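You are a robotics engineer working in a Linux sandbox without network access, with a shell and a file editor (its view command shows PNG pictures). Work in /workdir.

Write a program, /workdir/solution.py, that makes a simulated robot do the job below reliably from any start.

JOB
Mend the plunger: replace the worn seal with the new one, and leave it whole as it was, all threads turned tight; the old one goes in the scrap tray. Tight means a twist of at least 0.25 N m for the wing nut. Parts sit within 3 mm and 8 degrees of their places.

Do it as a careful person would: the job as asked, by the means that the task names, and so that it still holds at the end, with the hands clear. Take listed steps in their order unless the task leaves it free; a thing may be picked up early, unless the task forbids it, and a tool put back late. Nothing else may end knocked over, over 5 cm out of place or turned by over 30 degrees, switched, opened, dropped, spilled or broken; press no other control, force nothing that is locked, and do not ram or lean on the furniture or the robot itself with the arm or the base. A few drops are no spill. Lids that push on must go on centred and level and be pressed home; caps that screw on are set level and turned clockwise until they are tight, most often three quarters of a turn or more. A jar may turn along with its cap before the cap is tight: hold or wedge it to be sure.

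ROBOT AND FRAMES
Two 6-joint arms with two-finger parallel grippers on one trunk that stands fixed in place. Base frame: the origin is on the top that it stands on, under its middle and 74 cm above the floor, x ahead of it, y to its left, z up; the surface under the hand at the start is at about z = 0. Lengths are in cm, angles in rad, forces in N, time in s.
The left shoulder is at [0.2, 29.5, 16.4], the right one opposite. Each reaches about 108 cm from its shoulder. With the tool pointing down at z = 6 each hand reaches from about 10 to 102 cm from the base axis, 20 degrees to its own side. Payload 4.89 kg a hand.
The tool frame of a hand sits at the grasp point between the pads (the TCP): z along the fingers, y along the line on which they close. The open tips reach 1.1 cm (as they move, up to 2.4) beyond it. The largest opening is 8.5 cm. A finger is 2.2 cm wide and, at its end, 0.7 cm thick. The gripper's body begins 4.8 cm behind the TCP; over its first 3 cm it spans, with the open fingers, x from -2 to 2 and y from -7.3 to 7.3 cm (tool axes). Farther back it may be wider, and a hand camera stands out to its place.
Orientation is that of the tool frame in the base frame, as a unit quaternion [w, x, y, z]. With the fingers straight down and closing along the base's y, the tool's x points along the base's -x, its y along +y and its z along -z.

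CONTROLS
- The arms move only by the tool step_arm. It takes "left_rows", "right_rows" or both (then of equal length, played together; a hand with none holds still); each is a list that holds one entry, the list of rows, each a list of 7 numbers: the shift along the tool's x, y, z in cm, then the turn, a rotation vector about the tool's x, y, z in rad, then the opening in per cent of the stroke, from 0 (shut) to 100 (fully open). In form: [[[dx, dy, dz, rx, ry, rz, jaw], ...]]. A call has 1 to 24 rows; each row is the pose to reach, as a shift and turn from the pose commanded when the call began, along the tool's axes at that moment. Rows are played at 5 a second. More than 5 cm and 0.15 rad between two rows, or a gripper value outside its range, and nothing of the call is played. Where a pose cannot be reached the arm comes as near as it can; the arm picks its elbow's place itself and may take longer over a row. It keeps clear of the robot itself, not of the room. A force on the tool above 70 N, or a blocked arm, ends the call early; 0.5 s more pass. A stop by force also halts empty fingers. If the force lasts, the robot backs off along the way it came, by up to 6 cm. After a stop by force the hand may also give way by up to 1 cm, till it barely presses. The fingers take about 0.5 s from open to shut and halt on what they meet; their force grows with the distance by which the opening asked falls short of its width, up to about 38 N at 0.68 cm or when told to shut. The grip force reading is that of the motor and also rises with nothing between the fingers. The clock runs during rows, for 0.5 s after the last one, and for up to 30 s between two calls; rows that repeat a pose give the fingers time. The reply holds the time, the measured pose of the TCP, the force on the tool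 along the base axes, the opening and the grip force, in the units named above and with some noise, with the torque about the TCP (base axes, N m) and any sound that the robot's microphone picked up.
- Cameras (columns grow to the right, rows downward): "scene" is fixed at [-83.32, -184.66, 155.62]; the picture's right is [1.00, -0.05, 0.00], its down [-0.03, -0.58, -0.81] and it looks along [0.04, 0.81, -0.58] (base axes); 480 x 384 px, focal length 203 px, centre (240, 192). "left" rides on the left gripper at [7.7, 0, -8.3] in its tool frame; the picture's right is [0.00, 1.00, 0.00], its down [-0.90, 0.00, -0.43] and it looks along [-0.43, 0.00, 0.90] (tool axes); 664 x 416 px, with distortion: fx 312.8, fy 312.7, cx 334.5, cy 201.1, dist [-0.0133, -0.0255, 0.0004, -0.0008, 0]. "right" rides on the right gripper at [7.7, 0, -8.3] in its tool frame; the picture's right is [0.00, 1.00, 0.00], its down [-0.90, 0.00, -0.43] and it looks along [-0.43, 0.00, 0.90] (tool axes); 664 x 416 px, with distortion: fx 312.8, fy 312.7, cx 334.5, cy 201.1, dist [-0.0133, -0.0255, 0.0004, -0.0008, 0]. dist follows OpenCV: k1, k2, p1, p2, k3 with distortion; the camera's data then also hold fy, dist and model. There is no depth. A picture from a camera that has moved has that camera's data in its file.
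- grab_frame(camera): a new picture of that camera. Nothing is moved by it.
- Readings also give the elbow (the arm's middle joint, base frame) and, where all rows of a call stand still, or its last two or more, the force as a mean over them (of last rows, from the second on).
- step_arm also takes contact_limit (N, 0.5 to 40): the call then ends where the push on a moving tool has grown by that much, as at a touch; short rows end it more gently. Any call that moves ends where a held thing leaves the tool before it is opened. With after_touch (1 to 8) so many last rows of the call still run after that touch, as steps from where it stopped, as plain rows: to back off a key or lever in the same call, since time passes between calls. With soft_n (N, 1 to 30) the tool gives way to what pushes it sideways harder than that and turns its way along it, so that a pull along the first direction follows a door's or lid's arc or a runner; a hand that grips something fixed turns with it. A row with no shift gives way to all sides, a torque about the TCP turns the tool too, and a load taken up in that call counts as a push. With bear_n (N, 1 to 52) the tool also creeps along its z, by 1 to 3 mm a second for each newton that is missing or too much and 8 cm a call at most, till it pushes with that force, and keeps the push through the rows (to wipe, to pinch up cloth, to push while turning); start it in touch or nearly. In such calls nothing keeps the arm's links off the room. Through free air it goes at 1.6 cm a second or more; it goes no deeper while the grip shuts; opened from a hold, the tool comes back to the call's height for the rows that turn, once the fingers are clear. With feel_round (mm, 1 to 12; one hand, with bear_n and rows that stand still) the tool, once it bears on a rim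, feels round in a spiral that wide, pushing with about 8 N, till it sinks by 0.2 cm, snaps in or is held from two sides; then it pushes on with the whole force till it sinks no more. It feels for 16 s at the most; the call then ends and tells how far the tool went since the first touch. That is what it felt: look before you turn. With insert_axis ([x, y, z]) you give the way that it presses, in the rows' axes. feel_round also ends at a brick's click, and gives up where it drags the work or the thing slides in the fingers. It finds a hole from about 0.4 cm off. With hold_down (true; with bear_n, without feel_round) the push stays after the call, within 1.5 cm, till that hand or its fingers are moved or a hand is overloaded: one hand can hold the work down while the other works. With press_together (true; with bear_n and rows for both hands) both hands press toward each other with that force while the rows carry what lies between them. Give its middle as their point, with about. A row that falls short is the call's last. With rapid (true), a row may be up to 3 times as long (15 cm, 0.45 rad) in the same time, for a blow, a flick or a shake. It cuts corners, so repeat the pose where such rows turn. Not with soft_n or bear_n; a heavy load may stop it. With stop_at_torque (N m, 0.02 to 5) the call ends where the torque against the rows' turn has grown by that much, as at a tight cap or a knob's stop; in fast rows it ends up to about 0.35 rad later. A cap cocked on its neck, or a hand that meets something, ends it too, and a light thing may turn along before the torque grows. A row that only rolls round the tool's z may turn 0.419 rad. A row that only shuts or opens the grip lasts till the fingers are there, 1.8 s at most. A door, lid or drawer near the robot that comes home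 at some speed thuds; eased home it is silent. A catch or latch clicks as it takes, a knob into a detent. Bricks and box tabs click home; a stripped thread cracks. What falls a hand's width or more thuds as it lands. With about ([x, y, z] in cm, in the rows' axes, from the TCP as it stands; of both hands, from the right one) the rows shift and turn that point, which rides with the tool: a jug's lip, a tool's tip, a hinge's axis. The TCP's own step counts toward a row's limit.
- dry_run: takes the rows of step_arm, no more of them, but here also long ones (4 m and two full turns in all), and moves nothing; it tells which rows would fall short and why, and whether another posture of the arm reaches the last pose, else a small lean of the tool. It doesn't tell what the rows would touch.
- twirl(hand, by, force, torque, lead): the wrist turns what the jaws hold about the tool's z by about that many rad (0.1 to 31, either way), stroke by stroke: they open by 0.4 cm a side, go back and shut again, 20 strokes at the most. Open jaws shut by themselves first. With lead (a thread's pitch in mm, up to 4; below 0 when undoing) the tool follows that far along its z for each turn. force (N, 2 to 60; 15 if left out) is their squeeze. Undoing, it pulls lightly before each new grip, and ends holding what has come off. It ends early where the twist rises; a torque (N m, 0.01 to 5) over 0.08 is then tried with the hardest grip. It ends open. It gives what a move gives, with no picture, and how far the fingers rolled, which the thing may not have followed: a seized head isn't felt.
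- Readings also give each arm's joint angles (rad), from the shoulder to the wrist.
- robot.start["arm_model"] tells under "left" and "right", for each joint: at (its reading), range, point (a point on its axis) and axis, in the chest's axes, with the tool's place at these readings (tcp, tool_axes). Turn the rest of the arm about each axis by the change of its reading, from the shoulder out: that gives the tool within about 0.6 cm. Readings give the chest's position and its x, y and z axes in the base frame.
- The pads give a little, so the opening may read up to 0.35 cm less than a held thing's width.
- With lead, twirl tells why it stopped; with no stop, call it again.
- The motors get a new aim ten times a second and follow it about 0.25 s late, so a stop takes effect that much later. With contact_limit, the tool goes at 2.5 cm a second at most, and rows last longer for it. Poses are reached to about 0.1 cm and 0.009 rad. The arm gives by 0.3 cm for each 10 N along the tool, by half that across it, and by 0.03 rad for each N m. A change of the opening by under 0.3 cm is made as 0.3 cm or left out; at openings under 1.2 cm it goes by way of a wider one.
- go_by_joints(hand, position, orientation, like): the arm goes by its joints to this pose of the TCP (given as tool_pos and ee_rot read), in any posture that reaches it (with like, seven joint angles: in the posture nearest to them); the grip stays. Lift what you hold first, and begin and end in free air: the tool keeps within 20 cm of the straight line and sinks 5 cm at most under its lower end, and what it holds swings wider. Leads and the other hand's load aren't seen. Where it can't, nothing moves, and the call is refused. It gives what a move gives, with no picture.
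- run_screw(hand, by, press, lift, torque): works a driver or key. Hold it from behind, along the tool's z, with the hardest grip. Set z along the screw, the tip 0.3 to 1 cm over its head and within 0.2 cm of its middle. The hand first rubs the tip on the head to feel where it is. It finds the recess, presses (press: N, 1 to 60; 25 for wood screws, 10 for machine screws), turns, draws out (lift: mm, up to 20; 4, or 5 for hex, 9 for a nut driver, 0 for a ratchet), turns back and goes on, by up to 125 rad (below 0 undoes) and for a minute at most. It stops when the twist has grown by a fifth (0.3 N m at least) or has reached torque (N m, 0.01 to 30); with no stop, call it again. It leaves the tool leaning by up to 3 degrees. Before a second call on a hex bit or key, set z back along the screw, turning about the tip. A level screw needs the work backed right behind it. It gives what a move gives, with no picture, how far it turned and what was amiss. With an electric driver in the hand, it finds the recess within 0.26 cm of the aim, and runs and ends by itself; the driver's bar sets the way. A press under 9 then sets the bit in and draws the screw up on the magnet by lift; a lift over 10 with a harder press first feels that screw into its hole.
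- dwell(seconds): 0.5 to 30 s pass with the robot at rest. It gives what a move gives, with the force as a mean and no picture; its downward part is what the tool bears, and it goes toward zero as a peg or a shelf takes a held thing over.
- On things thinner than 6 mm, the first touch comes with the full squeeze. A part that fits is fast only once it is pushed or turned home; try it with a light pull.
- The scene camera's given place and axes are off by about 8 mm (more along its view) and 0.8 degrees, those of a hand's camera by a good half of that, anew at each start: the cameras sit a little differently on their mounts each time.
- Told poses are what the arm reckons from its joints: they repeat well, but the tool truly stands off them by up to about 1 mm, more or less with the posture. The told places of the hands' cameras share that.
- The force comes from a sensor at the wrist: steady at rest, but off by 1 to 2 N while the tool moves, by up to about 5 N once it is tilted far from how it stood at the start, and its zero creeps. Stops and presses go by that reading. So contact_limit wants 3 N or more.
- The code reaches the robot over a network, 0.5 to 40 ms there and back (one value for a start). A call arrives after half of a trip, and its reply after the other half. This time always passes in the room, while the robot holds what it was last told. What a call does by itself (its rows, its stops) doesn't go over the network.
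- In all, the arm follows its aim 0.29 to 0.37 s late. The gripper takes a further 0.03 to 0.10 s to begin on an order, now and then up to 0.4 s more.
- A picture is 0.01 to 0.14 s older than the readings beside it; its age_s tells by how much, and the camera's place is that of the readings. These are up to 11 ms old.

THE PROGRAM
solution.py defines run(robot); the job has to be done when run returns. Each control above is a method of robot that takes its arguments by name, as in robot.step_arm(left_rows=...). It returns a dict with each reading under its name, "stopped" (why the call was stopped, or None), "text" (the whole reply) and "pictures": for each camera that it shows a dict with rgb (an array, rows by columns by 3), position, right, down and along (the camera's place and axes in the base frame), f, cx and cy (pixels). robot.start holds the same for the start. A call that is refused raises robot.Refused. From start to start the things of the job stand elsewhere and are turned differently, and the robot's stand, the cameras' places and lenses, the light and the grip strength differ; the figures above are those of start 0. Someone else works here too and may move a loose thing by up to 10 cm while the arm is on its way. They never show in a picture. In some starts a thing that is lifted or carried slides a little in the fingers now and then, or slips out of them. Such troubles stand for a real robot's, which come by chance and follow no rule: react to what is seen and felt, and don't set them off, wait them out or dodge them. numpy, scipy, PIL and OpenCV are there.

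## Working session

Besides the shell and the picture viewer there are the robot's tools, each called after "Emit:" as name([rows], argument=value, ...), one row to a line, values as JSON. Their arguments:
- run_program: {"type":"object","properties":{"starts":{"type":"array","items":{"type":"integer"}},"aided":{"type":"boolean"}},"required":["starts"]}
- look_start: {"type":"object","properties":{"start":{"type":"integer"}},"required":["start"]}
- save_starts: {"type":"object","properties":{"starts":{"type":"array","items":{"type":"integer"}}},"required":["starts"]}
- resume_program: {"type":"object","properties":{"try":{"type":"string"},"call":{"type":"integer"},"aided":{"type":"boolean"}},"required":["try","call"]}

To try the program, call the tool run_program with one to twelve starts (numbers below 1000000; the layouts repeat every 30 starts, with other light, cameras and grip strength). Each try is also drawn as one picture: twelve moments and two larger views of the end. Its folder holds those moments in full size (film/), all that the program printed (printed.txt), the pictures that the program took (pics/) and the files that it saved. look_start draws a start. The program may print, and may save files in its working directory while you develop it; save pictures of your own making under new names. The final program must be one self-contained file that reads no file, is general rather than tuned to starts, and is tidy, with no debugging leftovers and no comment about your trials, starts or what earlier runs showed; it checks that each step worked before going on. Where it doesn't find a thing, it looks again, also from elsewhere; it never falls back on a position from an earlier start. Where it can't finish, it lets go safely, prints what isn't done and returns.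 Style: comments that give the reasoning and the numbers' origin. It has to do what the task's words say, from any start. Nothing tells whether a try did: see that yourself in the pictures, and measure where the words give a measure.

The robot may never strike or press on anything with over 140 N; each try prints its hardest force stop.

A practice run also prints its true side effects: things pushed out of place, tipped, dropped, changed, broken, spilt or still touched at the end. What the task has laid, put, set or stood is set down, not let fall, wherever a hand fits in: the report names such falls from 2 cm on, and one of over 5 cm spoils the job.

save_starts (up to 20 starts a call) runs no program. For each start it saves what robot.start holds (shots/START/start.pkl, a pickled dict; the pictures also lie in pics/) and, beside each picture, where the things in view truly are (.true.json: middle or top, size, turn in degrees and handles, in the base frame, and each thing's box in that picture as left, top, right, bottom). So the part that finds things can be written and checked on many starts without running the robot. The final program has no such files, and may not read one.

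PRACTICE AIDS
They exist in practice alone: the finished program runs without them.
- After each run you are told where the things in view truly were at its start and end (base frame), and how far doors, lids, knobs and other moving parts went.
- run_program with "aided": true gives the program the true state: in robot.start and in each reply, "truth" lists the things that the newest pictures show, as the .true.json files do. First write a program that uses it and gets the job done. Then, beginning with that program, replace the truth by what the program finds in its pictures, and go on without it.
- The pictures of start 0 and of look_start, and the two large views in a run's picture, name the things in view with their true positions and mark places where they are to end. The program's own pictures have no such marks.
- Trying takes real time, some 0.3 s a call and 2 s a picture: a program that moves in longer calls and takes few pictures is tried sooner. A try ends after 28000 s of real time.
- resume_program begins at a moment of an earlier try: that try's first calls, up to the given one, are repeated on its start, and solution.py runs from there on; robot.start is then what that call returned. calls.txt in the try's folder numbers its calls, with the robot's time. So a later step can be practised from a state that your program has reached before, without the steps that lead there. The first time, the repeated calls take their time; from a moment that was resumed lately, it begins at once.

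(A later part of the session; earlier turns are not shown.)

```bash
cd /workdir; cat src/b_eyes.py
```

```text
# ---------------------------------------------------------------- seeing

LIGHT, WARM, RED = range(3)


class View:
    """A hand camera's picture with its pose.

    mount corrects the told pose (a shift and a turn in the camera's axes). Colours are kept as
    logarithms, so that shade and exposure cancel: LIGHT, WARM (red over blue) and RED (red over green,
    beyond what is warm). Wood is warm, a sound seal warmer, paper and steel are not; only the tray is RED.
    """

    def __init__(self, picture, mount):
        self.focal = np.array([picture["f"], picture.get("fy", picture["f"])], float)
        self.middle = np.array([picture["cx"], picture["cy"]], float)
        self.dist = np.array(picture.get("dist", np.zeros(5)), float)
        u, _, vt = np.linalg.svd(np.column_stack([picture["right"], picture["down"], picture["along"]]))
        self.told_axes, self.told_eye = u @ vt, np.array(picture["position"], float)
        self.remount(mount)
        log = np.log(cv2.GaussianBlur(picture["rgb"].astype(np.float32), (0, 0), 0.8) + 20)
        red, green, blue = np.moveaxis(log, 2, 0)
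        self.colours = np.dstack([log.mean(2), red - blue, red + blue - 2 * green])
        weighted = self.colours * np.float32([1, 1.5, 1.5])
        gx, gy = (cv2.Scharr(weighted, cv2.CV_32F, *order) / 32 for order in ((1, 0), (0, 1)))
        self.tensor = np.dstack([(gx * gx).sum(2), (gx * gy).sum(2), (gy * gy).sum(2)])
        self.hand = None        # TCP, tool axes and opening, for what the fingers hide

    def remount(self, mount):
        self.eye = self.told_eye + self.told_axes @ mount[:3]
        self.axes = self.told_axes @ turn(mount[3:])

    def project(self, points):
        q = (points - self.eye) @ self.axes
        x, y = np.moveaxis(q[..., :2] / np.maximum(q[..., 2:], 1e-3), -1, 0)
        r2 = np.minimum(x * x + y * y, 2.2)         # the lens model holds to the picture's corners only
        k1, k2, p1, p2, k3 = self.dist
        k = 1 + r2 * (k1 + r2 * (k2 + r2 * k3))
        bent = np.stack([x * k + 2 * p1 * x * y + p2 * (r2 + 2 * x * x),
                         y * k + 2 * p2 * x * y + p1 * (r2 + 2 * y * y)], -1)
        return self.middle + self.focal * bent

    def sample(self, image, points):
        pixels = np.clip(self.project(points).reshape(-1, 2), -9, 9999).astype(np.float32)
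        padded = np.pad(pixels, ((0, -len(pixels) % 1024), (0, 0))).reshape(-1, 1024, 2)
        values = cv2.remap(image, padded, None, cv2.INTER_LINEAR).reshape(-1, 3)
        return values[:len(pixels)].reshape(*points.shape[:-1], 3)

    def sees(self, points):
        """Which of the points are in the picture and not behind the hand."""
        pixels = self.project(points)
        seen = ((pixels > 2) & (pixels < np.array(self.colours.shape[1::-1]) - 3)).all(-1)
        tcp, axes, gap = self.hand
        start, way = (self.eye - tcp) @ axes, (points - self.eye) @ axes + 1e-9
        for low, high in [*finger_boxes(gap), np.array([(-2, -7.3, -9), (2, 7.3, -4.8)])]:
            a, b = (low - 0.1 - start) / way, (high + 0.1 - start) / way
            enter, leave = np.minimum(a, b).max(-1), np.maximum(a, b).min(-1)
            seen &= (enter > leave) | (enter > 1) | (leave < 0)
        return seen

    def edges(self, points, normals):
        """The squared colour gradient across the given edges, and in all."""
        xx, xy, yy = np.moveaxis(self.sample(self.tensor, points), -1, 0)
        nx, ny = normals.T
        return np.maximum(xx * nx * nx + 2 * xy * nx * ny + yy * ny * ny, 0), xx + yy


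class Fit:
    """A shape laid on a picture, with its foot's middle at place."""

    def __init__(self, view, shape, place, axes):
        self.view, self.shape, self.place, self.axes = view, shape, np.array(place, float), axes
        points, tangents = shape.outline((view.eye - self.place) @ axes)
        points, tangents = points @ axes.T, tangents @ axes.T
        seen = view.sees(points + self.place)
        self.share = seen.mean()
        keep = seen if self.share > 0.1 else slice(None)
        self.points, tangents = points[keep], tangents[keep]
        along = view.project(self.place + self.points + 0.01 * tangents) - view.project(self.place + self.points)
        self.normals = along[:, ::-1] * (-1, 1) / (np.linalg.norm(along, axis=1, keepdims=True) + 1e-9)

    def strength(self, points):
        """Peaks sharply where the edges lie; the logarithm keeps one glint from outweighing the rest."""
        return np.log1p(np.sqrt(self.view.edges(points, self.normals)[0]) / 0.1).mean(-1)

    def agreement(self, points):
        """1 where every edge runs as the shape's does, 0 on a random ground; 0.03 is the grain's gradient."""
        across, whole = self.view.edges(points, self.normals)
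        return ((2 * across - whole) / (whole + 0.03 ** 2)).mean(-1)

    @property
    def match(self):
        return float(self.agreement(self.place + self.points)) if self.share > 0.1 else 0.0

    @property
    def evidence(self):
        """Weighs poses with few and many edges against each other: each edge counts by what it has over chance."""
        return (self.match - 0.3) * len(self.points)

    def polished(self, shifts, spins=(), first=0.05):
        """Climbs to the best pose nearby; shifts and spins are the ways that it may move."""
        fit = self
        for step in first / 2 ** np.arange(4):
            pivot = fit.points.mean(0)
            moves = grid(*[(0, -1, 1)] * len(shifts)) @ np.array(shifts) * step
            turns = [turn(s @ np.array(spins) * step / 2) for s in grid(*[(0, -1, 1)] * len(spins))] if spins else [np.eye(3)]
            place, axes, points = fit.place + pivot, np.eye(3), fit.points - pivot
            for _ in range(8):
                scores = np.array([fit.strength((place + moves)[:, None] + points @ (t @ axes).T) for t in turns])
                i, j = np.unravel_index(scores.argmax(), scores.shape)
                if i == j == 0:
                    break
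                place, axes = place + moves[j], turns[i] @ axes
            fit = Fit(fit.view, fit.shape, place - axes @ pivot, axes @ fit.axes)
        return fit


def best_fit(view, shape, poses, offsets):
    """The best of the poses (place, axes), each tried with all the offsets."""
    best = None
    for place, axes in poses:
        fit = Fit(view, shape, place, axes)
        points = (fit.place + offsets)[:, None] + fit.points
        scores = fit.strength(points) + fit.agreement(points)
        if best is None or scores.max() > best[0]:
            best = scores.max(), fit.place + offsets[scores.argmax()], axes
    return Fit(view, shape, *best[1:])


def fit_plunger(view, shape, near, reach):
    """Finds the plunger round near. The distance is left free: the told camera may be 2 cm off along its view."""
    sight = near + 11 * Z - view.eye
    sight /= -sight[2]
    poses = [(near + sight * depth, np.eye(3)) for depth in span(min(2.1, 2 * reach), 0.7)]
    return best_fit(view, shape, poses, grid(span(reach, 0.12), span(reach, 0.12), [0])).polished([X, Y, 5 * sight])


def solve_mount(sightings):
    """The camera's mount and the rod's foot from sightings (view, the point of the rod at 11 cm, as told).

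    From 20 cm a sighting is good to 0.04 cm across the line of sight and to 0.3 cm along it, where blur
    makes it worse with the square of the distance. The mount's spread is the camera's own: about
    0.5 cm and 0.5 degrees, more along the view.
    """
    def misfit(x):
        terms = [x[:6] / (0.5, 0.5, 1.2, 0.009, 0.009, 0.009)]
        for view, seen in sightings:
            view.remount(x[:6])
            error = (np.array([x[6], x[7], 11]) - view.eye) @ view.axes - seen
            far, along = np.linalg.norm(seen) / 20, seen / np.linalg.norm(seen)
            terms += [np.cross(error, along) / (0.04 * far), [error @ along / (0.3 * far ** 2)]]
        return np.concatenate(terms)

    view, seen = sightings[-1]
    x = least_squares(misfit, [0] * 6 + list(view.eye + view.axes @ seen)[:2], loss="soft_l1").x
    return x[:6], np.array([x[6], x[7], 0]), np.abs(misfit(x)[6:]).max()


class BenchMap:
    """What a view shows of the bench in front of the robot, seen from straight above at one height."""
    CELL = 0.25

    def __init__(self, view, height):
        xs, ys = np.arange(-5, 70, self.CELL), np.arange(-60, 60, self.CELL)
        self.points = grid(xs, ys, [height]).reshape(len(xs), len(ys), 3)
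        self.seen = view.sees(self.points)
        self.colours = view.sample(view.colours, self.points)

    def blur(self, image, sigma):
        return cv2.GaussianBlur(image.astype(np.float32), (0, 0), sigma / self.CELL)

    def contrast(self):
        """The colours less those of the wood round about: the median over 15 cm, which no part fills."""
        filled = np.where(self.seen[..., None], self.colours, np.median(self.colours[self.seen], 0))
        low, high = filled.min((0, 1)), filled.max((0, 1)) + 1e-6
        levels = ((filled - low) / (high - low) * 255).astype(np.uint8)
        return filled - (cv2.medianBlur(levels, 61) / 255 * (high - low) + low)

    def peaks(self, score, floor, count):
        top = (score == cv2.dilate(score, np.ones((13, 13)))) & (score > floor) & self.seen
        return self.points[top][np.argsort(-score[top])][:count] * (1, 1, 0)


def find_plunger(view, shape, blocks):
    """The clamp and the steel parts are cold on the warm wood; the stack's edges tell it from other cold things."""
    bench = BenchMap(view, 4.0)
    spots = bench.peaks(bench.blur(-bench.contrast()[..., WARM], 2.0), 0.04, 40)
    offsets = grid(span(3.3, 0.15), span(3.3, 0.15), [0])
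    fits = [best_fit(view, shape, [(spot, np.eye(3))], offsets) for spot in spots
            if not any(block.hides(spot + 4 * Z, view.eye) for block in blocks)]
    return max(fits, key=lambda fit: fit.match, default=None)


def find_leaflet(views):
    """Lays the foot and the lower sides of the leaflet where pale paper meets warm wood: foot, heading, contrast."""
    half, inward, rim = LEAFLET_WIDTH / 2, [], []
    up = np.array([LEAFLET_SLOPE, 0, 1])
    for y in np.linspace(1 - half, half - 1, 21):
        rim.append(y * Y), inward.append(up)
    for side, z in itertools.product((-1, 1), np.linspace(1, 8, 6)):
        rim.append(side * half * Y + z * up), inward.append(-side * Y)
    rim, inward = np.array(rim), np.array(inward)

    def contrast(feet, heading, width):
        total = 0
        for view in views:
            inner, outer = (view.sample(view.colours, feet[:, None] + (rim + k * width * inward) @ turn(Z * heading).T)
                            for k in (1, -1))
            step = np.clip(outer[..., WARM] - inner[..., WARM], -0.25, 0.25)
            total = total + np.where((inner[..., LIGHT] > 4.4) & (outer[..., LIGHT] > 3), step, 0).mean(1)
        return total / len(views)

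    foot, heading = np.array([42.0, -10.0, 0.0]), 0.0
    for reach, step, swing, width in ((36, 1.0, 0.8, 1.0), (1.5, 0.25, 0.06, 0.4)):
        feet = foot + grid(span(reach * 0.7, step), span(reach, step), [0])
        headings = heading + span(swing, step / 20)
        scores = np.array([contrast(feet, h, width) for h in headings])
        i, j = np.unravel_index(scores.argmax(), scores.shape)
        foot, heading = feet[j], headings[i]
    return foot, heading, scores.max()


def find_tray(view):
    """Lays the tray's rim round the largest red patch: middle, heading and the share of the rim that shows."""
    bench = BenchMap(view, TRAY[2])
    red = bench.seen & (bench.colours[..., RED] - np.median(bench.colours[bench.seen][:, RED]) > 0.25)
    count, labels, stats, _ = cv2.connectedComponentsWithStats(red.astype(np.uint8))
    areas = stats[1:, cv2.CC_STAT_AREA] * bench.CELL ** 2
    if count < 2 or areas.max() < 0.25 * TRAY[0] * TRAY[1]:
        return None
    middle = bench.points[labels == 1 + areas.argmax()].mean(0)
    rim, outward = [], []
    for quarter in range(4):
        axes = turn(Z * quarter * np.pi / 2)
        for along in span(TRAY[1 - quarter % 2] / 2 - 1.5, 1.0):
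            rim.append(axes @ (TRAY[quarter % 2] / 2, along, 0)), outward.append(axes @ X)
    rim, outward = np.array(rim), np.array(outward)

    def steps(middles, heading, width):
        """The outside is taken at the bench's height too, for the near wall is red as well."""
        axes = turn(Z * heading)
        inner = middles[:, None] + (rim - width * outward) @ axes.T
        outer = middles[:, None] + (rim + width * outward) @ axes.T
        foot = outer - TRAY[2] * Z - 0.3 * outward @ axes.T
        wood = np.minimum(*(view.sample(view.colours, p)[..., RED] for p in (outer, foot)))
        return np.clip((view.sample(view.colours, inner)[..., RED] - wood) / 0.3, 0, 1)

    heading = 0.0
    for reach, step, swing, width in ((4, 0.5, np.pi / 2, 0.6), (0.6, 0.1, 0.1, 0.25)):
        middles = middle + grid(span(reach, step), span(reach, step), [0])
        headings = heading + span(swing, step / 6)
        scores = np.array([steps(middles, h, width).mean(1) for h in headings])
        i, j = np.nonzero(scores >= scores.max() - 0.005)       # the top is flat: take its middle
        middle = middles[j].mean(0)
        heading = headings[i[0]] + wrap(headings[i] - headings[i[0]], np.pi).mean()
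    return middle * (1, 1, 0), heading, scores.max()


def loose_spots(view, blocks):
    """Places where something of a part's size stands out from the wood, the known obstacles left out."""
    bench = BenchMap(view, 1.2)
    odd = np.linalg.norm(bench.contrast() * (0.4, 1, 1), axis=2).astype(np.float32)
    odd = cv2.morphologyEx(np.minimum(odd, 0.3), cv2.MORPH_OPEN, np.ones((3, 3)))   # wipes out the planks' seams
    for block in blocks:
        bench.seen[bench.seen] = ~block.hides(bench.points[bench.seen], view.eye, 0.3)
    return list(bench.peaks(bench.blur(odd * bench.seen, 1.3), 0.04, 12))


def fit_resting(view, shape, spot, reach, tilt=0.0):
    """Finds a part that lies at that tilt within reach of the spot, at the spot's height."""
    if abs(np.sin(tilt)) > 0.1:
        headings = np.arange(32) * np.pi / 16
    else:
        headings = np.arange(16) * np.pi / 16 if shape.wing else [0.0]
    step = np.clip(np.linalg.norm(view.eye - spot) / 200, 0.12, 0.2)     # 1.5 px, the width of an edge
    fit = best_fit(view, shape, [shape.resting(spot, heading, tilt) for heading in headings],
                   grid(span(reach, step), span(reach, step), [0]))
    return fit.polished([X, Y], [Z] if len(headings) > 1 else ()) if fit.match > 0.25 else fit


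def seal_warmth(view, place, axes):
    """The colour of the side of a seal's wall that faces the camera."""
    toward = (view.eye - place) @ axes
    spokes = np.array([turn(Z * (np.arctan2(toward[1], toward[0]) + a)) @ X for a in span(0.9, 0.1)])
    wall = place + (spokes * SEAL.radius + 0.8 * Z) @ axes.T
    return np.median(view.sample(view.colours, wall)[:, WARM])
```

```bash
cd /workdir; cat src/c_arm.py
```

```text
# ---------------------------------------------------------------- moving

class Pose(NamedTuple):
    """The TCP and the tool's attitude. The yaw counts whole turns, as the wrist's stops do."""
    p: np.ndarray
    yaw: float
    lean: float = 0.0

    @property
    def axes(self):
        return attitude(self.yaw, self.lean)

    def raised(self, by):
        return self._replace(p=self.p + by * Z)

    def at_height(self, z):
        return self.raised(z - self.p[2])

    def drawn_back(self, by):
        return self._replace(p=self.p - by * self.axes[:, 2])

    def toward(self, other, share):
        return Pose(*(a + (b - a) * share for a, b in zip(self, other)))

    def distance(self, other):
        """A turn counts by what it moves a finger 3 cm from the TCP."""
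        return np.linalg.norm(other.p - self.p) + 3 * np.hypot(other.yaw - self.yaw, other.lean - self.lean)

    def steps_to(self, other, shift, angle):
        swing = np.hypot(other.yaw - self.yaw, other.lean - self.lean)
        return max(1, int(np.ceil(max(np.linalg.norm(other.p - self.p) / shift, swing / angle))))


def camera_at(eye, yaw, lean):
    return Pose(np.array(eye) - attitude(yaw, lean) @ (7.7, 0, -8.3), yaw, lean)


def grip_pose(point, width, yaw, lean=0.0, floor=0.0):
    """Puts the point between the pads, midway across their 2.2 cm. A point close over the floor goes
    nearer to their lower corner, which stays 0.18 cm clear: the arm's error is about 0.1 cm."""
    sin, cos, room = abs(np.sin(lean)), np.cos(lean), point[2] - floor - 0.18
    behind = min(PAD, room / (sin + cos))
    inward = min(1.1, (room - behind * cos) / sin) if lean else 1.1
    return Pose(point - attitude(yaw, lean) @ (np.sign(lean) * (1.1 - inward), 0, tip(width) - behind), yaw, lean)


WRIST_RANGE = 2.8       # the last joint is at zero with the yaw along the arm's plane, and stops at 3.05


def yaws_at(place, first=0.0, step=np.pi / 12):
    return [yaw for yaw in first + span(3 * np.pi, step) if abs(yaw - arm_heading(place)) < WRIST_RANGE]


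class Arm:
    """Rows count from the pose last commanded, so that is kept: as read in free air, as reckoned under load."""

    def __init__(self, robot, side):
        self.robot, self.side, self.reading = robot, side, robot.start
        self.opening = min(self.gap, STROKE)
        self.pose = Pose(self.position, 0.0)
        self.resync()

    def read(self, name):
        return np.array(self.reading[f"{self.side}_{name}"], float)

    @property
    def position(self):
        return self.read("tool_pos")

    @property
    def axes(self):
        return Rotation.from_quat(np.roll(self.read("ee_rot"), -1)).as_matrix()

    @property
    def gap(self):
        return float(self.read("finger_gap"))

    @property
    def force(self):
        return self.read("mean force" if f"{self.side}_mean force" in self.reading else "contact_force")

    @property
    def twist(self):
        return self.read("wrist_torque")[2]

    @property
    def jaw(self):
        return float(100 * np.clip(self.opening / STROKE, 0, 1))

    def resync(self):
        self.aim_axes = axes = self.axes
        yaw = self.pose.yaw + wrap(np.arctan2(-axes[0, 1], axes[1, 1]) - self.pose.yaw)
        self.pose = Pose(self.position, yaw, np.arcsin(-axes[2, 0]))

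    def rows(self, poses):
        """Past half a turn a rotation vector flips to the short way round; the rows must not."""
        rows, last = [], np.zeros(3)
        for pose in poses:
            vector = Rotation.from_matrix(self.aim_axes.T @ pose.axes).as_rotvec()
            long_way = vector * (1 - 2 * np.pi / max(np.linalg.norm(vector), 1e-6))
            last = min(vector, long_way, key=lambda v: np.linalg.norm(v - last))
            rows.append([*map(float, (pose.p - self.pose.p) @ self.aim_axes), *map(float, last), self.jaw])
        return {f"{self.side}_rows": [rows]}

    def play(self, poses, **options):
        self.reading = self.robot.step_arm(**self.rows(poses), **options)
        self.pose, self.aim_axes = poses[-1], poses[-1].axes
        return bool(self.reading["stopped"])

    def can_reach(self, poses):
        legs, last = [], self.pose
        for pose in poses:
            n = last.steps_to(pose, 25, 1.2)
            legs += [last.toward(pose, (i + 1) / n) for i in range(n)]
            last = pose
        try:
            return "fall short" not in self.robot.dry_run(**self.rows(legs))["text"]
        except self.robot.Refused:
            return False

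    def move(self, goal, speed=4.0):
        """Through free air, easing in and out (the fastest row is 1.5 times the mean); speed is in cm a row."""
        start = self.pose
        count = start.steps_to(goal, speed / 1.5, 0.13 / 1.5)
        legs = -(-count // 22)
        n = -(-count // legs)
        ease = [t * t * (3 - 2 * t) for t in np.arange(1, n + 1) / n] + [1, 1]
        for leg in range(legs):
            here, there = self.pose, start.toward(goal, (leg + 1) / legs)
            stopped = self.play([here.toward(there, t) for t in ease])
            self.resync()
            if stopped or self.pose.steps_to(there, 1.0, 0.06) > 1:
                raise Trouble(f"the {self.side} arm did not get to {np.round(there.p, 1)}")

    def feel(self, goal, step, limit=5.0):
        """Goes on until something resists; True if so. A stop comes 1.25 rows late, at 33 N for each cm."""
        while True:
            here = self.pose
            n = here.steps_to(goal, step, 0.1)
            poses = [here.toward(goal, (i + 1) / n) for i in range(min(n, 22))]
            stopped = self.play(poses + poses[-1:], contact_limit=limit)
            self.resync()
            if stopped or self.pose.steps_to(poses[-1], 0.6, 0.06) > 1:
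                return True
            if n <= 22:
                return False

    def feel_round(self, width, way):
        """Pushes lightly down (way -1) or up (1) with the upright tool and spirals till a bore finds the rod."""
        self.play([self.pose] * 3, bear_n=5.0, feel_round=width, insert_axis=[0, 0, -way])
        self.resync()

    def grip(self, opening):
        self.opening = opening
        self.reading = self.robot.step_arm(**{f"{self.side}_rows": [[[0.0] * 6 + [self.jaw]] * 2]})

    def nudge(self, shift=(0, 0, 0), angle=0.0, rate=0.3, **options):
        """A shift, or a roll about the upright tool, from the commanded pose alone, for use under load."""
        n = max(1, int(np.ceil(abs(angle) / rate)))
        step = np.r_[np.array(shift) @ self.aim_axes, 0, 0, -angle] / n
        rows = [[*map(float, step * min(i + 1, n)), self.jaw] for i in range(n + 3)]
        self.reading = self.robot.step_arm(**{f"{self.side}_rows": [rows]}, **options)
        self.pose = Pose(self.pose.p + shift, self.pose.yaw + angle, self.pose.lean)
        self.aim_axes = self.aim_axes @ turn(-Z * angle)
        if self.reading["stopped"]:
            self.resync()
        return bool(self.reading["stopped"])
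```

```bash
cd /workdir; sed -n 1,400p src/d_job.py
```

```text
# ---------------------------------------------------------------- the job

OVER_ROD = 20.5         # TCP height at which the open fingers and any held part clear the whole plunger
HOVER = 7.0             # the last look at a part is from so far back along the fingers
PLAY = 1.6              # the jaws open so much wider than a part
SLIDE = 1.3             # a part can hang so much lower than it was gripped; further, it leaves the pads
WINGS_FREE = 7.5        # opening at which the fingers swing clear of the wings
PUSHING = 3.6           # opening at which the fingers' edges meet the wings, 0.9 rad from straight
GOOD = 0.5              # edge match: true fits give 0.6 to 0.9, wood and other parts under 0.4
TIGHT = 0.4             # N m; the task's 0.25 with room for the sensor's noise and creep
LEANS = (0.0, -0.25, 0.25, -0.5, 0.45, -0.75, 0.65, -1.0)   # any further, the body or the camera meets the bench
WALL = 0.58             # the seal's curved 0.3 cm wall between the flat pads
AHEAD = [camera_at((15, -14, 50), 0, 0.35), camera_at((20, 5, 55), 0, 0.15)]
SURVEY = [camera_at((23, -3, 53), 0, -0.25), camera_at((25, 20, 50), 0.3, -0.25),
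          camera_at((28, -24, 50), 0, -0.35), camera_at((42, 0, 53), 0, -0.25), camera_at((14, -14, 50), 0, -0.5)]


class Hold(NamedTuple):
    """A part in the fingers: its width between them, and its foot and its axes in the tool frame."""
    part: Part
    width: float
    foot: np.ndarray
    axes: np.ndarray


class Choice(NamedTuple):
    """A pose to work at, with the opening that it takes; for a grip, the point that goes between the pads."""
    pose: Pose
    opening: float
    cost: float = 0.0
    point: np.ndarray = None


def level_lean(up):
    """The tool's lean at which a held part stands upright; up is the part's axis in the tool frame.
    No lean helps a part that is held by its faces."""
    return np.arctan2(-up[0], -up[2]) if abs(up[1]) < 0.5 else 0.0


def allowed(lean):
    return float(np.clip(lean, min(LEANS), max(LEANS)))


class Job:
    def __init__(self, robot):
        self.robot = robot
        self.arm, self.idle = Arm(robot, "right"), Arm(robot, "left")
        self.mount = np.zeros(6)
        self.leaflet = self.rod = self.tray = self.overview = None
        self.leaflet_views = []
        # The tips go as deep as what lies below allows, less 0.2 cm for the arm's error. At the
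        # lowest seal it is the palm that sets the limit, 4.8 cm behind the TCP and over the rod's end.
        self.stack = [Part("lower seal", SEAL, 6.6, 5.2, 0.55), Part("spacer", SPACER, 7.0, 4.08, 1.45),
                      Part("upper seal", SEAL, 9.8, 5.2, 0.35), Part("follower", FOLLOWER, 10.2, 3.0, 1.4),
                      Part("wing nut", NUT, 12.8, 2.27, 0.22)]
        self.nut, self.nut_height = self.stack[-1], self.stack[-1].seat
        self.new = Part("new seal", SEAL, 6.6, 5.2, 0.55)
        self.parts = self.stack + [self.new]
        self.worn = self.wanted = self.black_below = None
        self.hold = None
        self.tried, self.failed = None, []      # the pose last chosen, and those chosen before a mishap
        self.parked = self.scrapped = self.tight = self.inspected = False

    # ---- the room

    def plunger_shape(self):
        return Shape.stacked([(ROD, 0)] + [(part.shape, part.seat) for part in self.stack])

    def blocks(self, but=None, stack=True):
        blocks = ROBOT_BLOCKS + [OWN_BASE]
        if self.leaflet is not None:
            blocks.append(self.leaflet)
        if self.tray is not None:
            blocks += tray_blocks(*self.tray)
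        if self.rod is not None:
            blocks += clamp_blocks(self.rod)
            if stack:
                blocks += [Block.post(self.rod, radius, top) for _, radius, _, top in ROD.rings]
                blocks += [Block.post(self.rod, part.shape.radius, part.shape.height + (
                    self.nut_height if part is self.nut else part.seat)) for part in self.stack]
        return blocks + [part.block() for part in self.parts if part.place is not None and part is not but]

    def in_tray(self, spot):
        middle, heading = self.tray
        return (np.abs((spot - middle) @ turn(Z * heading))[:2] < TRAY[:2] / 2).all()

    def skin(self, gap):
        """The hand with what it holds, in the tool frame."""
        points = hand_points(round(gap, 1))
        if self.hold:
            points = np.vstack([points, self.hold.foot + self.hold.part.shape.hull @ self.hold.axes.T])
        return points

    @staticmethod
    def room(poses, skin, blocks):
        """The least clearance of hand and arm on the straight ways through the poses."""
        along = [poses[0]]
        for a, b in zip(poses, poses[1:]):
            n = a.steps_to(b, 2.0, 0.2)
            along += [a.toward(b, (i + 1) / n) for i in range(n)]
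        hand = np.vstack([skin @ pose.axes.T + pose.p for pose in along])
        arm = np.vstack([arm_points(pose.p, pose.axes[:, 2]) for pose in along])
        for_arm = clearance(arm, [block for block in blocks if block is not OWN_BASE])     # it minds that itself
        return min(clearance(hand, blocks), min(for_arm, arm[:, 2].min()) - ARM_RADIUS)

    def route(self, goal):
        """Up, across and down, as low as is clear, if need be bowed away from the mast; None if there is no way."""
        start, skin, blocks = self.arm.pose, self.skin(self.arm.gap), self.blocks()
        need = min(1.5, *(self.room([pose], skin, blocks) - 0.2 for pose in (start, goal)))
        for rise, bow in sorted(itertools.product(range(0, 32, 4), (0, 10)), key=sum):
            z = max(start.p[2], goal.p[2]) + rise
            middle = start.toward(goal, 0.5).at_height(z)
            way = [start.at_height(z), *[middle._replace(p=middle.p + bow * X)] * (bow > 0), goal.at_height(z), goal]
            if self.room([start] + way, skin, blocks) >= need:
                return way
        return None

    def travel(self, goal, then=()):
        """Goes there, provided the arm can also reach the poses that are to follow."""
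        way = self.route(goal)
        if way is None or not self.arm.can_reach(way + list(then)):
            return False
        for pose in way:
            if self.arm.pose.steps_to(pose, 0.3, 0.03) > 1:
                self.arm.move(pose, speed=3.0 if self.hold else 4.5)
                self.check_grip()
        return True

    def visit(self, pose):
        return self.room([pose], self.skin(self.arm.gap), self.blocks()) > 1.5 and self.travel(pose)

    def approach(self, choices, blocks, hover, tries=None):
        """Goes to hover(pose) for the best of the choices and gives that choice. Beside a low cost
        it prefers room round the hand, little turning and what has not gone wrong before."""
        ranked = []
        for choice in choices:
            pose = choice.pose
            room = self.room([pose, hover(pose)], self.skin(choice.opening), blocks)
            if room > 0.25:
                cost = choice.cost + 3 * max(0, 1.5 - room) + 10 * max(0, 0.7 - room)
                cost += 0.15 * abs(pose.yaw - self.arm.pose.yaw) + 0.2 * abs(pose.yaw - arm_heading(pose.p))
                cost += 2 * sum(pose.steps_to(bad, 2.0, 0.2) == 1 for bad in self.failed)
                ranked.append((cost, len(ranked), choice))
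        for _, _, choice in sorted(ranked)[:tries]:
            if not self.hold:
                self.arm.opening = choice.opening
            if self.travel(hover(choice.pose), [choice.pose.raised(-0.3)]):
                self.tried = choice.pose
                return choice
        return None

    def withdraw(self, by):
        """Back along the fingers, or straight up if that has more room."""
        pose, skin, blocks = self.arm.pose, self.skin(self.arm.gap), self.blocks()
        self.arm.move(max(pose.drawn_back(by), pose.raised(by), key=lambda end: min(
            0.5, self.room([pose.toward(end, 0.3), end], skin, blocks))), speed=2.0)
        self.check_grip()

    # ---- looking

    def look(self):
        view = View(self.robot.grab_frame(camera="right")["pictures"]["right"], self.mount)
        view.hand = self.arm.position, self.arm.axes, self.arm.gap
        return view

    def park_left(self):
        """Both hands start higher than anything on the bench. The left arm stands up tall, close to its
        base where no wall can be, and turns to the back, which takes its shoulder away from the bench."""
        self.idle.move(self.idle.pose.at_height(45.0))
        for heading in np.linspace(0, 2.6, 6):
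            self.idle.move(Pose(LEFT_BASE + turn(Z * heading) @ (20, -13.3, 68), heading))

    def survey(self):
        """Finds the leaflet and the plunger, from further places if the first look misses one."""
        self.arm.opening = STROKE
        self.arm.move(self.arm.pose.at_height(45.0))
        self.leaflet_views = []
        for pose in [AHEAD[0], SURVEY[0], AHEAD[1]]:
            self.arm.move(pose)
            self.leaflet_views.append(self.look())
            if len(self.leaflet_views) > 1 and self.place_leaflet():
                break
        view = self.overview = self.leaflet_views[1]
        self.rod = None
        for pose in SURVEY[1:] + [None]:
            fit = find_plunger(view, self.plunger_shape(), self.blocks())
            if fit and fit.match > 0.42:        # from so high up the edges are fainter
                self.rod = fit.place
                return
            if pose and self.visit(pose):
                view = self.look()
        raise Trouble("the plunger was not found")

    def place_leaflet(self):
        foot, heading, contrast = find_leaflet(self.leaflet_views)
        found = contrast > 0.12         # 0.25 is the most; a wrong place gives about half of a true one
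        self.leaflet = leaflet_block(foot, heading) if found else None
        return found

    def calibrate(self):
        """Looks at the plunger from all round: the camera's error turns with the hand, the rod stays."""
        sightings, misfit = [], np.inf
        for shift, z, yaw, reach in (((0, 0), 30, 0, 2.0), ((0, 0), OVER_ROD, 0, 1.2), ((0, 0), OVER_ROD, np.pi / 2, 1.2),
                                     ((3, 7), OVER_ROD, np.pi / 2, 0.7), ((0, 0), OVER_ROD, -np.pi / 2, 0.7)):
            if self.travel(Pose(self.rod + (*shift, z), yaw)):
                view = self.look()
                fit = fit_plunger(view, self.plunger_shape(), self.rod, reach)
                if fit.match > GOOD:
                    sightings.append((view, (fit.place + 11 * Z - view.eye) @ view.axes))
                    self.mount, self.rod, misfit = solve_mount(sightings)
        if len(sightings) < 3 or misfit > 4:
            raise Trouble("the plunger could not be measured")
        for view in self.leaflet_views:
            view.remount(self.mount)
        self.place_leaflet()
        return [view for view, _ in sightings]

    def get_bearings(self):
        if not self.parked:
            self.parked = True
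            self.park_left()
        self.survey()
        views = self.calibrate()
        if not self.see_tray(self.overview):
            self.search("scrap tray", self.see_tray)
        # The worn seal has gone black; a sound one is as warm in colour as the new one.
        warmth = {seal: np.median([seal_warmth(view, self.rod + seal.seat * Z, np.eye(3)) for view in views
                                   if flat_distance(view.eye, self.rod) > 6])
                  for seal in self.stack if seal.shape is SEAL}
        self.worn, self.black_below = min(warmth, key=warmth.get), np.mean(list(warmth.values()))
        self.new.seat, self.new.tips = self.worn.seat, self.worn.tips
        self.wanted = [self.new if part is self.worn else part for part in self.stack]
        self.see_part(self.overview, self.new)

    def see_tray(self, view):
        found = find_tray(view)
        if found and found[2] > 0.6:
            self.tray = found[:2]
            return True
        return False

    def see_part(self, view, part):
        """Looks for a loose part in one picture, in each way that it can lie: first where it was, then all over."""
        others = [other.spot for other in self.parts if other is not part and other.place is not None]

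        def believable(fit):
            if fit.match < GOOD or any(flat_distance(fit.place, spot) < 2.5 for spot in others):
                return False
            return part.shape is not SEAL or (
                seal_warmth(view, fit.place, fit.axes) < self.black_below) == (part is self.worn)

        def anywhere():
            middle, heading = self.tray
            inside = middle + grid((-3.6, 0, 3.6), (-1.8, 1.8), [TRAY_FLOOR]) @ turn(Z * heading).T
            spots = [spot for spot in loose_spots(view, self.blocks(but=part)) if not self.in_tray(spot)]
            return spots + list(inside[view.sees(inside)])

        for spots in ([] if part.place is None else [part.spot], None):
            fits = [fit_resting(view, part.shape, spot, 1.8, tilt)
                    for spot in (anywhere() if spots is None else spots) for tilt in part.shape.rests]
            fit = max(filter(believable, fits), key=lambda fit: fit.evidence, default=None)
            if fit:
                part.place, part.axes = fit.place, fit.axes
                return True
        return False

    def look_from(self, poses, sees):
        return any(self.visit(pose) and sees(self.look()) for pose in poses)

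    @staticmethod
    def round_about(spot):
        """Views from over the spot and from four sides, as the plunger or a finger may hide it from one."""
        return [camera_at(spot * (1, 1, 0) + shift + 36 * Z, 0, -0.35) for shift in [0 * X, *circle(4) * 11]]

    def search(self, what, sees, near=None):
        if not self.look_from(([] if near is None else self.round_about(near)) + SURVEY, sees):
            raise Trouble(f"the {what} was not found")

    def recover(self, part):
        """A part that has slipped out or been moved lies near where it was, or has dropped back onto the rod."""
        def sees(view):
            return self.see_part(view, part)

        self.arm.grip(STROKE)
        near = part.lost_at
        if near is not None:
            poses = self.round_about(near)
            if self.look_from(poses[:1], sees) or (flat_distance(near, self.rod) < 4 and self.find_on_rod(part)):
                return
            self.arm.opening = STROKE
            if self.look_from(poses[1:], sees):
                return
        self.search(part.name, sees)

    # ---- holding

    def close_on(self, part, foot, point, width):
        """Shuts 1 cm under the width, which gives the full grip; the pads give by up to 0.35 cm.
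        The point ends midway between them."""
        self.arm.grip(width - 1.0)
        if not -0.45 < self.arm.gap - width < 0.25:
            return False
        axes = self.arm.axes
        foot = (foot - point) @ axes + (point - self.arm.position) @ axes * (1, 0, 1)
        self.hold = Hold(part, width, foot, axes.T @ part.axes)
        return True

    def release(self, opening):
        self.arm.grip(opening)
        self.hold = None

    def slipped(self):
        """Without the part the jaws shut the rest of the way."""
        if self.hold is None or self.arm.gap > max(0.12, self.hold.width - 0.6):
            return False
        self.hold.part.lose(self.arm.position)
        if self.hold.part in self.stack:
            self.stack.remove(self.hold.part)
        self.hold = None
        return True

    def check_grip(self):
        hold = self.hold
        if self.slipped():
            raise Trouble(f"the {hold.part.name} slipped out")

    @staticmethod
    def grips(part):
        """The ways to take a loose part. Upright, it is best taken as on the rod with the hand upright, the nut
        by the hub's flanks between the wings. Toppled, the jaws close along the line that it is to be turned
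        about. Where there is no room for that, it is taken by its wall or its faces and moved into the open."""
        shape, place, up, floor = part.shape, part.place, part.axes[:, 2], part.spot[2]
        ways = []       # yaw, point, width, floor, cost
        if part.on_its_side:
            ways += [(yaw, place + shape.waist * up, 2 * shape.radius, floor, 0)
                     for yaw in yaws_at(place, part.heading + np.pi / 2, np.pi)]
            ways += [(yaw, place + shape.height / 2 * up, shape.height, floor, 12)
                     for yaw in yaws_at(place, part.heading, np.pi) if not shape.wing]
        elif part.tilt > 1:
            ways += [(yaw, place + shape.waist * up, 2 * shape.radius, floor, 0) for yaw in yaws_at(place)]
        else:
            for yaw in yaws_at(place, part.heading if shape.wing else 0.0):
                askew = abs(wrap(yaw - part.heading, np.pi)) if shape.wing else 0.0
                if askew < 0.3:
                    ways.append((yaw, place + (part.tips + PAD) * Z, part.width, floor, 2 * askew))
                elif askew > 1.5:
                    ways.append((yaw, place + shape.waist * Z, 2 * shape.radius, floor, 6))
                ways += [(yaw, place + turn(Z * yaw) @ (0, side * (SEAL.radius - WALL / 2), 1.3), WALL, floor + 0.4, 4)
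                         for side in (-1, 1) if shape is SEAL]
        choices = []
        for (yaw, point, width, floor, cost), lean in itertools.product(ways, LEANS):
            pose = grip_pose(point, width, yaw, lean, floor)
            level = level_lean(up @ pose.axes)
            cost += 6 * abs(level - allowed(level)) + abs(lean) * (6 if part.tilt < 0.1 else 1)
            choices.append(Choice(pose, width + PLAY, cost, point))
        return choices

    def pick_up(self, part):
        """Takes a loose part, once a look from close by finds it still where the hand is aimed."""
        for _ in range(5):
            spot = part.spot
            aim = self.approach(self.grips(part), self.blocks(but=part), lambda pose: pose.drawn_back(HOVER))
            if aim is None or not self.see_part(self.look(), part):
                part.lose(spot)
                raise Trouble(f"the {part.name} " + ("is not where it was" if aim else "lies out of the hand's reach"))
            grip = min((choice for choice in self.grips(part) if choice.opening == aim.opening), default=None,
                       key=lambda choice: aim.pose.distance(choice.pose))
            if grip and aim.pose.distance(grip.pose) < 0.7:
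                break
        else:
            raise Trouble(f"the {part.name} does not keep its place")
        self.arm.move(grip.pose.drawn_back(4.0))
        self.arm.feel(grip.pose, 0.3)
        if self.arm.pose.distance(grip.pose) > 0.4 or not self.close_on(part, part.place, grip.point, grip.opening - PLAY):
            self.release(grip.opening)
            self.withdraw(HOVER)
            raise Trouble(f"the {part.name} could not be gripped")
        part.place = None
        self.withdraw(4.0)

    def carry_pose(self, spot, yaw, lean):
        """The pose that brings the held part's middle over the spot, and its or a finger's lowest point down to it."""
        axes, hold = attitude(yaw, lean), self.hold
        middle = axes @ (hold.foot + hold.axes[:, 2] * hold.part.shape.height / 2)
        return Pose(spot - middle * (1, 1, 0) - (self.skin(hold.width) @ axes[2]).min() * Z, yaw, lean)

    def set_down(self, pose, floor, opening):
        """Lowers the held part till the floor takes it, and only then lets go."""
        hold = self.hold
        touched = self.arm.feel(pose.raised(0.6), 0.3) or self.arm.feel(pose.raised(-0.8), 0.1, limit=4.0)
        self.check_grip()
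        if not touched or self.arm.position[2] > pose.p[2] + SLIDE:
            self.withdraw(HOVER)
            raise Trouble(f"the {hold.part.name} did not come down where it should")
        part, axes = hold.part, self.arm.axes
        part.place, part.axes = self.arm.position + axes @ hold.foot, axes @ hold.axes
        rest = min(part.shape.rests, key=lambda tilt: abs(tilt - part.tilt))
        part.place, part.axes = part.shape.resting(np.r_[part.spot[:2], floor], part.heading, rest)
        self.release(opening)
```

```bash
cd /workdir; sed -n 401,770p src/d_job.py
```

```text
        self.withdraw(HOVER)

    def free_spots(self):
        """Places on the bench with room for the open hand, those near the plunger first."""
        spots = grid(np.arange(12, 55, 1.5), np.arange(-45, 28, 1.5), [0])
        spots = spots[flat_distance(spots, RIGHT_BASE) > 30]     # nearer in, the arm's own base is in the way
        blocks = self.blocks() + [Block.box(self.tray[0], *TRAY[:2] / 2, 0, TRAY[2], self.tray[1])]
        blocks += [Block.post(pose.p, 2, 3) for pose in self.failed]
        room = np.min([block.distance_across(spots) for block in blocks], 0)
        score = np.minimum(room, 7.5) - 0.15 * flat_distance(spots, self.rod)
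        for _ in range(25):
            spot = spots[score.argmax()]
            score[flat_distance(spots, spot) < 4] = -np.inf
            yield spot

    def lay_down(self):
        """Stands the held part on the bench. A toppled one is turned as far upright as the hand can lean,
        and settles from there; the next look tells whether it needs another turn."""
        hold = self.hold
        lean = allowed(level_lean(hold.axes[:, 2]))
        for spot in self.free_spots():
            choices = [Choice(self.carry_pose(spot, yaw, lean), hold.width + PLAY) for yaw in yaws_at(spot)]
            choice = self.approach(choices, self.blocks(), lambda pose: pose.raised(4.0), tries=8)
            if choice:
                return self.set_down(choice.pose, 0.0, choice.opening)
        raise Trouble(f"no place was found for the {hold.part.name}")

    def scrap(self):
        """Sets the worn seal in the tray, in its middle if the hand has room there."""
        opening, level = self.hold.width + 1.0, allowed(level_lean(self.hold.axes[:, 2]))
        for _ in range(5):
            middle, heading = self.tray
            choice = None
            for leans, shifts in (([level], [0 * X]), (LEANS[:5], grid((-2, 0, 2), (-0.8, 0.8), [0]))):
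                spots = middle + np.array(shifts) @ turn(Z * heading).T + TRAY_FLOOR * Z
                choice = choice or self.approach(
                    [Choice(self.carry_pose(spot, yaw, lean), opening, 6 * abs(lean - level))
                     for spot in spots for lean in leans for yaw in yaws_at(middle, heading, np.pi / 6)],
                    self.blocks(), lambda pose: pose.raised(12.0))
            if choice is None:
                raise Trouble("the hand cannot get at the scrap tray")
            if not self.see_tray(self.look()):
                self.search("scrap tray", self.see_tray, middle)
            elif flat_distance(middle, self.tray[0]) < 1.0 and abs(wrap(heading - self.tray[1], np.pi)) < 0.15:
                pose = choice.pose._replace(p=choice.pose.p + self.tray[0] - middle)
                self.arm.move(pose.raised(4.0), speed=2.5)
                self.set_down(pose, TRAY_FLOOR, opening)
                self.scrapped = True
                return
        raise Trouble("the scrap tray does not keep its place")

    # ---- on the rod

    def rod_grip(self, part, height, yaw):
        return grip_pose(self.rod + (height + part.tips + PAD) * Z, part.width, yaw)

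    def close_on_rod(self, part, height):
        foot = self.rod + height * Z
        return self.close_on(part, foot, foot + (part.tips + PAD) * Z, part.width)

    def over_rod(self, poses, opening):
        choice = self.approach([Choice(pose, opening) for pose in poses], self.blocks(stack=False),
                               lambda pose: pose.at_height(OVER_ROD))
        if choice is None:
            raise Trouble("the hand cannot get at the plunger")
        return choice.pose

    def leave_rod(self):
        self.arm.resync()
        self.arm.move(self.arm.pose.at_height(OVER_ROD), speed=2.0)

    def grip_on_rod(self, part, height, yaws, opening):
        """Comes down round a part whose foot is at that height on the rod and shuts on it; False if it is not there."""
        pose = self.over_rod([self.rod_grip(part, height, yaw) for yaw in yaws], opening)
        self.arm.move(pose.at_height(OVER_ROD - 1))
        if self.arm.feel(pose.raised(1.5), 0.4) or self.arm.feel(pose, 0.2) or not self.close_on_rod(part, height):
            self.release(opening)
            self.leave_rod()
            return False
        return True

    def find_on_rod(self, part):
        """The picture tells at what height the part may hang, the jaws whether it does. One that is not
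        down on its seat is drawn off again."""
        self.arm.opening = STROKE
        if not self.travel(Pose(self.rod + (OVER_ROD + 2) * Z, 0.0)):
            return False
        view = self.look()
        fit = max((fit_resting(view, part.shape, self.rod + z * Z, 0.0) for z in np.arange(part.seat, ROD_TOP + 0.3, 0.25)),
                  key=lambda fit: fit.match)
        if part is self.nut:
            if fit.match > GOOD:
                self.stack.append(part)
                self.nut_height = ROD_TOP
                self.undo_nut()
            return fit.match > GOOD
        part.axes = np.eye(3)
        hanging = [fit.place[2]] if fit.match > GOOD and fit.place[2] > part.seat + 0.6 else []
        for height in hanging + [part.seat]:
            if self.grip_on_rod(part, height, yaws_at(self.rod), part.width + PLAY):
                self.stack.append(part)
                if height == part.seat:
                    self.release(part.width + PLAY)
                    self.leave_rod()
                else:
                    self.draw_off()
                return True
        return False

    def slide(self, height):
        """Moves the held part along the rod. Its bore has only 0.1 cm of play and can catch on the thread's edge."""
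        way = int(np.sign(height - self.arm.pose.p[2]))
        for _ in range(4):
            caught = self.arm.feel(self.arm.pose.at_height(height), 0.3, limit=8.0)
            self.check_grip()
            if caught:
                self.arm.feel_round(3.0, way)
                self.check_grip()
            if way * (self.arm.position[2] - height) > -0.3:
                return True
        return False

    def draw_off(self):
        part = self.hold.part
        if not self.slide(OVER_ROD):
            raise Trouble(f"the {part.name} sticks on the rod")
        if part in self.stack:
            self.stack.remove(part)

    def take_off(self, part):
        part.axes = np.eye(3)
        if not self.grip_on_rod(part, part.seat, yaws_at(self.rod), part.width + PLAY):
            raise Trouble(f"the {part.name} could not be gripped on the rod")
        self.draw_off()

    def onto_rod(self, yaws, depth):
        """Lowers the held part over the rod's end, by depth at the most; tells the pose at which it is
        on its seat and whether it touched."""
        part = self.hold.part
        seat = self.over_rod([self.carry_pose(self.rod + part.seat * Z, yaw, 0.0) for yaw in yaws], part.width + PLAY)
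        end = seat.raised(ROD_TOP - part.seat)
        self.arm.move(end.raised(SLIDE + 0.5))
        touched = self.arm.feel(end.raised(0.4), 0.2, limit=4.0) or self.arm.feel(end.raised(-depth), 0.1, limit=4.0)
        self.check_grip()
        return seat, touched

    def put_on(self, part):
        seat, touched = self.onto_rod(yaws_at(self.rod), 1.0)
        if touched:
            self.arm.feel_round(5.0, -1)
            self.check_grip()
        if self.arm.position[2] > seat.p[2] + SLIDE:
            self.slide(seat.p[2] + SLIDE - 0.3)
        touched = self.arm.feel(self.arm.pose.at_height(seat.p[2] - 0.7), 0.1, limit=8.0)
        self.check_grip()
        if not touched or not -0.4 < self.arm.position[2] - seat.p[2] < SLIDE:
            self.draw_off()
            raise Trouble(f"the {part.name} did not go down on its seat")
        self.release(part.width + PLAY)
        self.stack.append(part)
        self.leave_rod()

    # ---- the wing nut

    def sweeps(self, yaws, angle):
        """Those of the yaws from which the wrist and the room allow a stroke by that angle, the best first."""
        skin, blocks, middle = self.skin(WINGS_FREE), self.blocks(stack=False), arm_heading(self.rod)
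        low = self.rod_grip(self.nut, self.nut.seat, 0.0)
        fine = [yaw for yaw in yaws if abs(yaw + angle - middle) < WRIST_RANGE
                and self.room([low._replace(yaw=yaw), low._replace(yaw=yaw + angle)], skin, blocks) > 1.0]
        return sorted(fine, key=lambda yaw: abs(yaw + angle / 2 - middle))

    def see_wings(self):
        """Finds how the nut is turned, from over the rod; from another side, should the light dazzle."""
        for swing in (0, 1.0, -1.0):
            yaw = self.arm.pose.yaw if swing == 0 else arm_heading(self.rod) + swing
            if self.travel(Pose(self.rod + OVER_ROD * Z, yaw)):
                fit = fit_resting(self.look(), NUT, self.rod + self.nut_height * Z, 0.0)
                if fit.match > 0.42:
                    self.nut.axes = fit.axes
                    return
        raise Trouble("the wing nut is not on the rod where it should be")

    def grip_nut(self, angle):
        self.arm.opening = WINGS_FREE
        self.see_wings()
        yaws = self.sweeps(yaws_at(self.rod, self.nut.heading, np.pi), angle)
        if not self.grip_on_rod(self.nut, self.nut_height, yaws, WINGS_FREE):
            raise Trouble("the fingers missed the wing nut's hub")

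    def stroke(self, angle, **options):
        """Turns the gripped nut and goes with it along the thread; True if the twist stopped it."""
        yaw = self.arm.pose.yaw
        stopped = self.arm.nudge(PITCH * angle / (2 * np.pi) * Z, angle, **options)
        self.nut_height += PITCH * (self.arm.pose.yaw - yaw) / (2 * np.pi)
        self.check_grip()
        return stopped

    def regrip_nut(self, angle):
        self.release(WINGS_FREE)
        self.arm.nudge(angle=angle, rate=0.4)
        self.nut.axes = turn(Z * self.arm.pose.yaw)
        if not self.close_on_rod(self.nut, self.nut_height):
            raise Trouble("the fingers missed the wing nut's hub")

    def threaded(self):
        """A pull of 0.3 cm meets 6 to 10 N while the thread holds, and next to none once the nut is free."""
        before = self.arm.force[2]
        self.arm.nudge(0.3 * Z)
        pull = before - self.arm.force[2]
        self.arm.nudge(-0.3 * Z)
        self.check_grip()
        return pull > 3.0

    def undo_nut(self):
        """Half turns by the hub until, near the rod's end, a light pull lifts the nut."""
        self.grip_nut(np.pi)
        while self.nut_height < ROD_TOP + 0.6:
            self.stroke(np.pi)
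            if self.nut_height > ROD_TOP - 0.3 and not self.threaded():
                self.arm.resync()
                return self.draw_off()
            self.regrip_nut(-np.pi)
        raise Trouble("the wing nut does not come off")

    def start_nut(self):
        """Sets the nut on the rod's end and turns it till the thread holds it."""
        _, touched = self.onto_rod(self.sweeps(yaws_at(self.rod), -np.pi)[:3], 0.4)
        self.nut_height = ROD_TOP
        if not touched or self.stroke(-np.pi, rate=0.2, stop_at_torque=0.15) or not self.threaded():
            self.arm.resync()
            self.draw_off()
            raise Trouble("the wing nut did not take the thread")
        self.release(WINGS_FREE)
        self.stack.append(self.nut)
        self.leave_rod()

    def do_up_nut(self):
        """Runs the nut down in half turns until the twist rises, which must be at the follower."""
        if self.nut_height > self.nut.seat + 0.2:
            self.grip_nut(-np.pi)
            while not self.stroke(-np.pi, rate=0.2, stop_at_torque=0.15) and self.nut_height > self.nut.seat - 0.3:
                self.regrip_nut(np.pi)
            self.release(WINGS_FREE)
            self.leave_rod()
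            if self.nut_height > self.nut.seat + 0.3:
                self.undo_nut()
                raise Trouble("the wing nut jams before it is down")
        self.nut_height = self.nut.seat
        self.tighten()

    def tighten(self):
        """The hub slips in the pads at about 0.3 N m, so for the last bit the fingers' edges push the wings,
        in small steps: the twist is read at rest after each."""
        for _ in range(6):
            self.see_wings()
            yaws = self.sweeps(yaws_at(self.rod, self.nut.heading - 0.4, np.pi), -1.4)
            pose = self.over_rod([Pose(self.rod + (self.nut.seat + 0.5 + tip(PUSHING)) * Z, yaw) for yaw in yaws], PUSHING)
            self.arm.move(pose.raised(2.8))
            twist = 0.0
            if not self.arm.feel(pose, 0.3):
                zero = self.arm.twist
                while twist < TIGHT and self.arm.pose.yaw > pose.yaw - 1.2:
                    if twist < 0.1:
                        self.arm.nudge(angle=pose.yaw - 1.25 - self.arm.pose.yaw, rate=0.03, stop_at_torque=0.12)
                    self.arm.nudge(angle=-0.015)
                    twist = self.arm.twist - zero
                self.arm.nudge(angle=0.3)
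            self.leave_rod()
            if twist >= TIGHT:
                self.tight = True
                return
        raise Trouble("the wing nut did not get tight")

    # ---- the whole

    def inspect(self):
        """A last look: the plunger stands whole and the worn seal lies in the tray."""
        self.arm.opening = STROKE
        self.travel(Pose(self.rod + (OVER_ROD + 4) * Z, 0.0))
        if fit_plunger(self.look(), self.plunger_shape(), self.rod, 0.3).match < 0.42:
            raise Trouble("the plunger does not look as it should")
        self.search("worn seal", lambda view: self.see_tray(view) and self.see_part(view, self.worn), self.tray[0])
        self.scrapped = self.inspected = self.in_tray(self.worn.spot)

    def fit_next(self):
        """A part goes on the rod only from its proper grip; taken otherwise, it is first stood in the open."""
        part = self.wanted[len(self.stack)]
        self.pick_up(part)
        if part.tilt < 0.1 and abs(self.arm.pose.lean) < 0.1 and np.isclose(self.hold.width, part.width):
            self.start_nut() if part is self.nut else self.put_on(part)

    def step(self):
        """Does what is due next, going by where each part is, so that the job goes on after any mishap."""
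        missing = [part for part in self.parts if part.place is None and part not in self.stack]
        if self.wanted is None:
            self.get_bearings()
        elif self.hold:
            self.scrap() if self.hold.part is self.worn else self.lay_down()
        elif missing:
            self.recover(missing[0])
        elif self.stack != self.wanted[:len(self.stack)]:
            self.undo_nut() if self.stack[-1] is self.nut else self.take_off(self.stack[-1])
        elif not self.scrapped:
            self.pick_up(self.worn)
        elif self.stack != self.wanted:
            self.fit_next()
        elif not self.tight:
            self.do_up_nut()
        else:
            self.inspect()

    def back_off(self):
        """After a mishap: takes note of a lost part and gets the hand clear of the plunger."""
        self.arm.resync()
        self.slipped()
        if self.tried:
            self.failed.append(self.tried)
        self.tried = None
        if self.rod is not None and flat_distance(self.arm.position, self.rod) < 2 and self.arm.position[2] < OVER_ROD - 0.5:
            if self.hold and self.hold.part not in self.stack and not self.slide(OVER_ROD):
                self.hold.part.lose(self.rod)
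            if self.arm.position[2] < OVER_ROD - 0.5:
                self.release(WINGS_FREE)
                self.leave_rod()

    def undone(self):
        todo = [(not self.scrapped, "the worn seal is not in the scrap tray"),
                (self.stack != self.wanted, "the plunger is not rebuilt on the new seal"),
                (not self.tight, "the wing nut is not tightened"), (not self.inspected, "the last look is lacking")]
        return [text for open_, text in todo if open_]

    def run(self):
        """A job without mishap takes 17 steps. It is given up once the same mishap has come four times."""
        mishaps, shaken = [], False
        for _ in range(120):
            try:
                if shaken:
                    shaken = False
                    self.back_off()
                self.step()
            except (Trouble, self.robot.Refused) as mishap:
                print(f"Mishap: {mishap}")
                mishaps.append(str(mishap))
                shaken = True
                if mishaps.count(str(mishap)) == 4:
                    break
            if self.inspected:
                print("Done: the new seal is in, the wing nut tight and the worn seal in the scrap tray.")
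                return
        self.give_up()

    def give_up(self):
        try:
            self.back_off()
            if self.hold:
                self.lay_down()
            self.withdraw(HOVER)
        except (Trouble, self.robot.Refused) as mishap:
            print(f"Mishap: {mishap}")
        print("Not done: " + "; ".join(self.undone()) + ".")


def run(robot):
    Job(robot).run()
```

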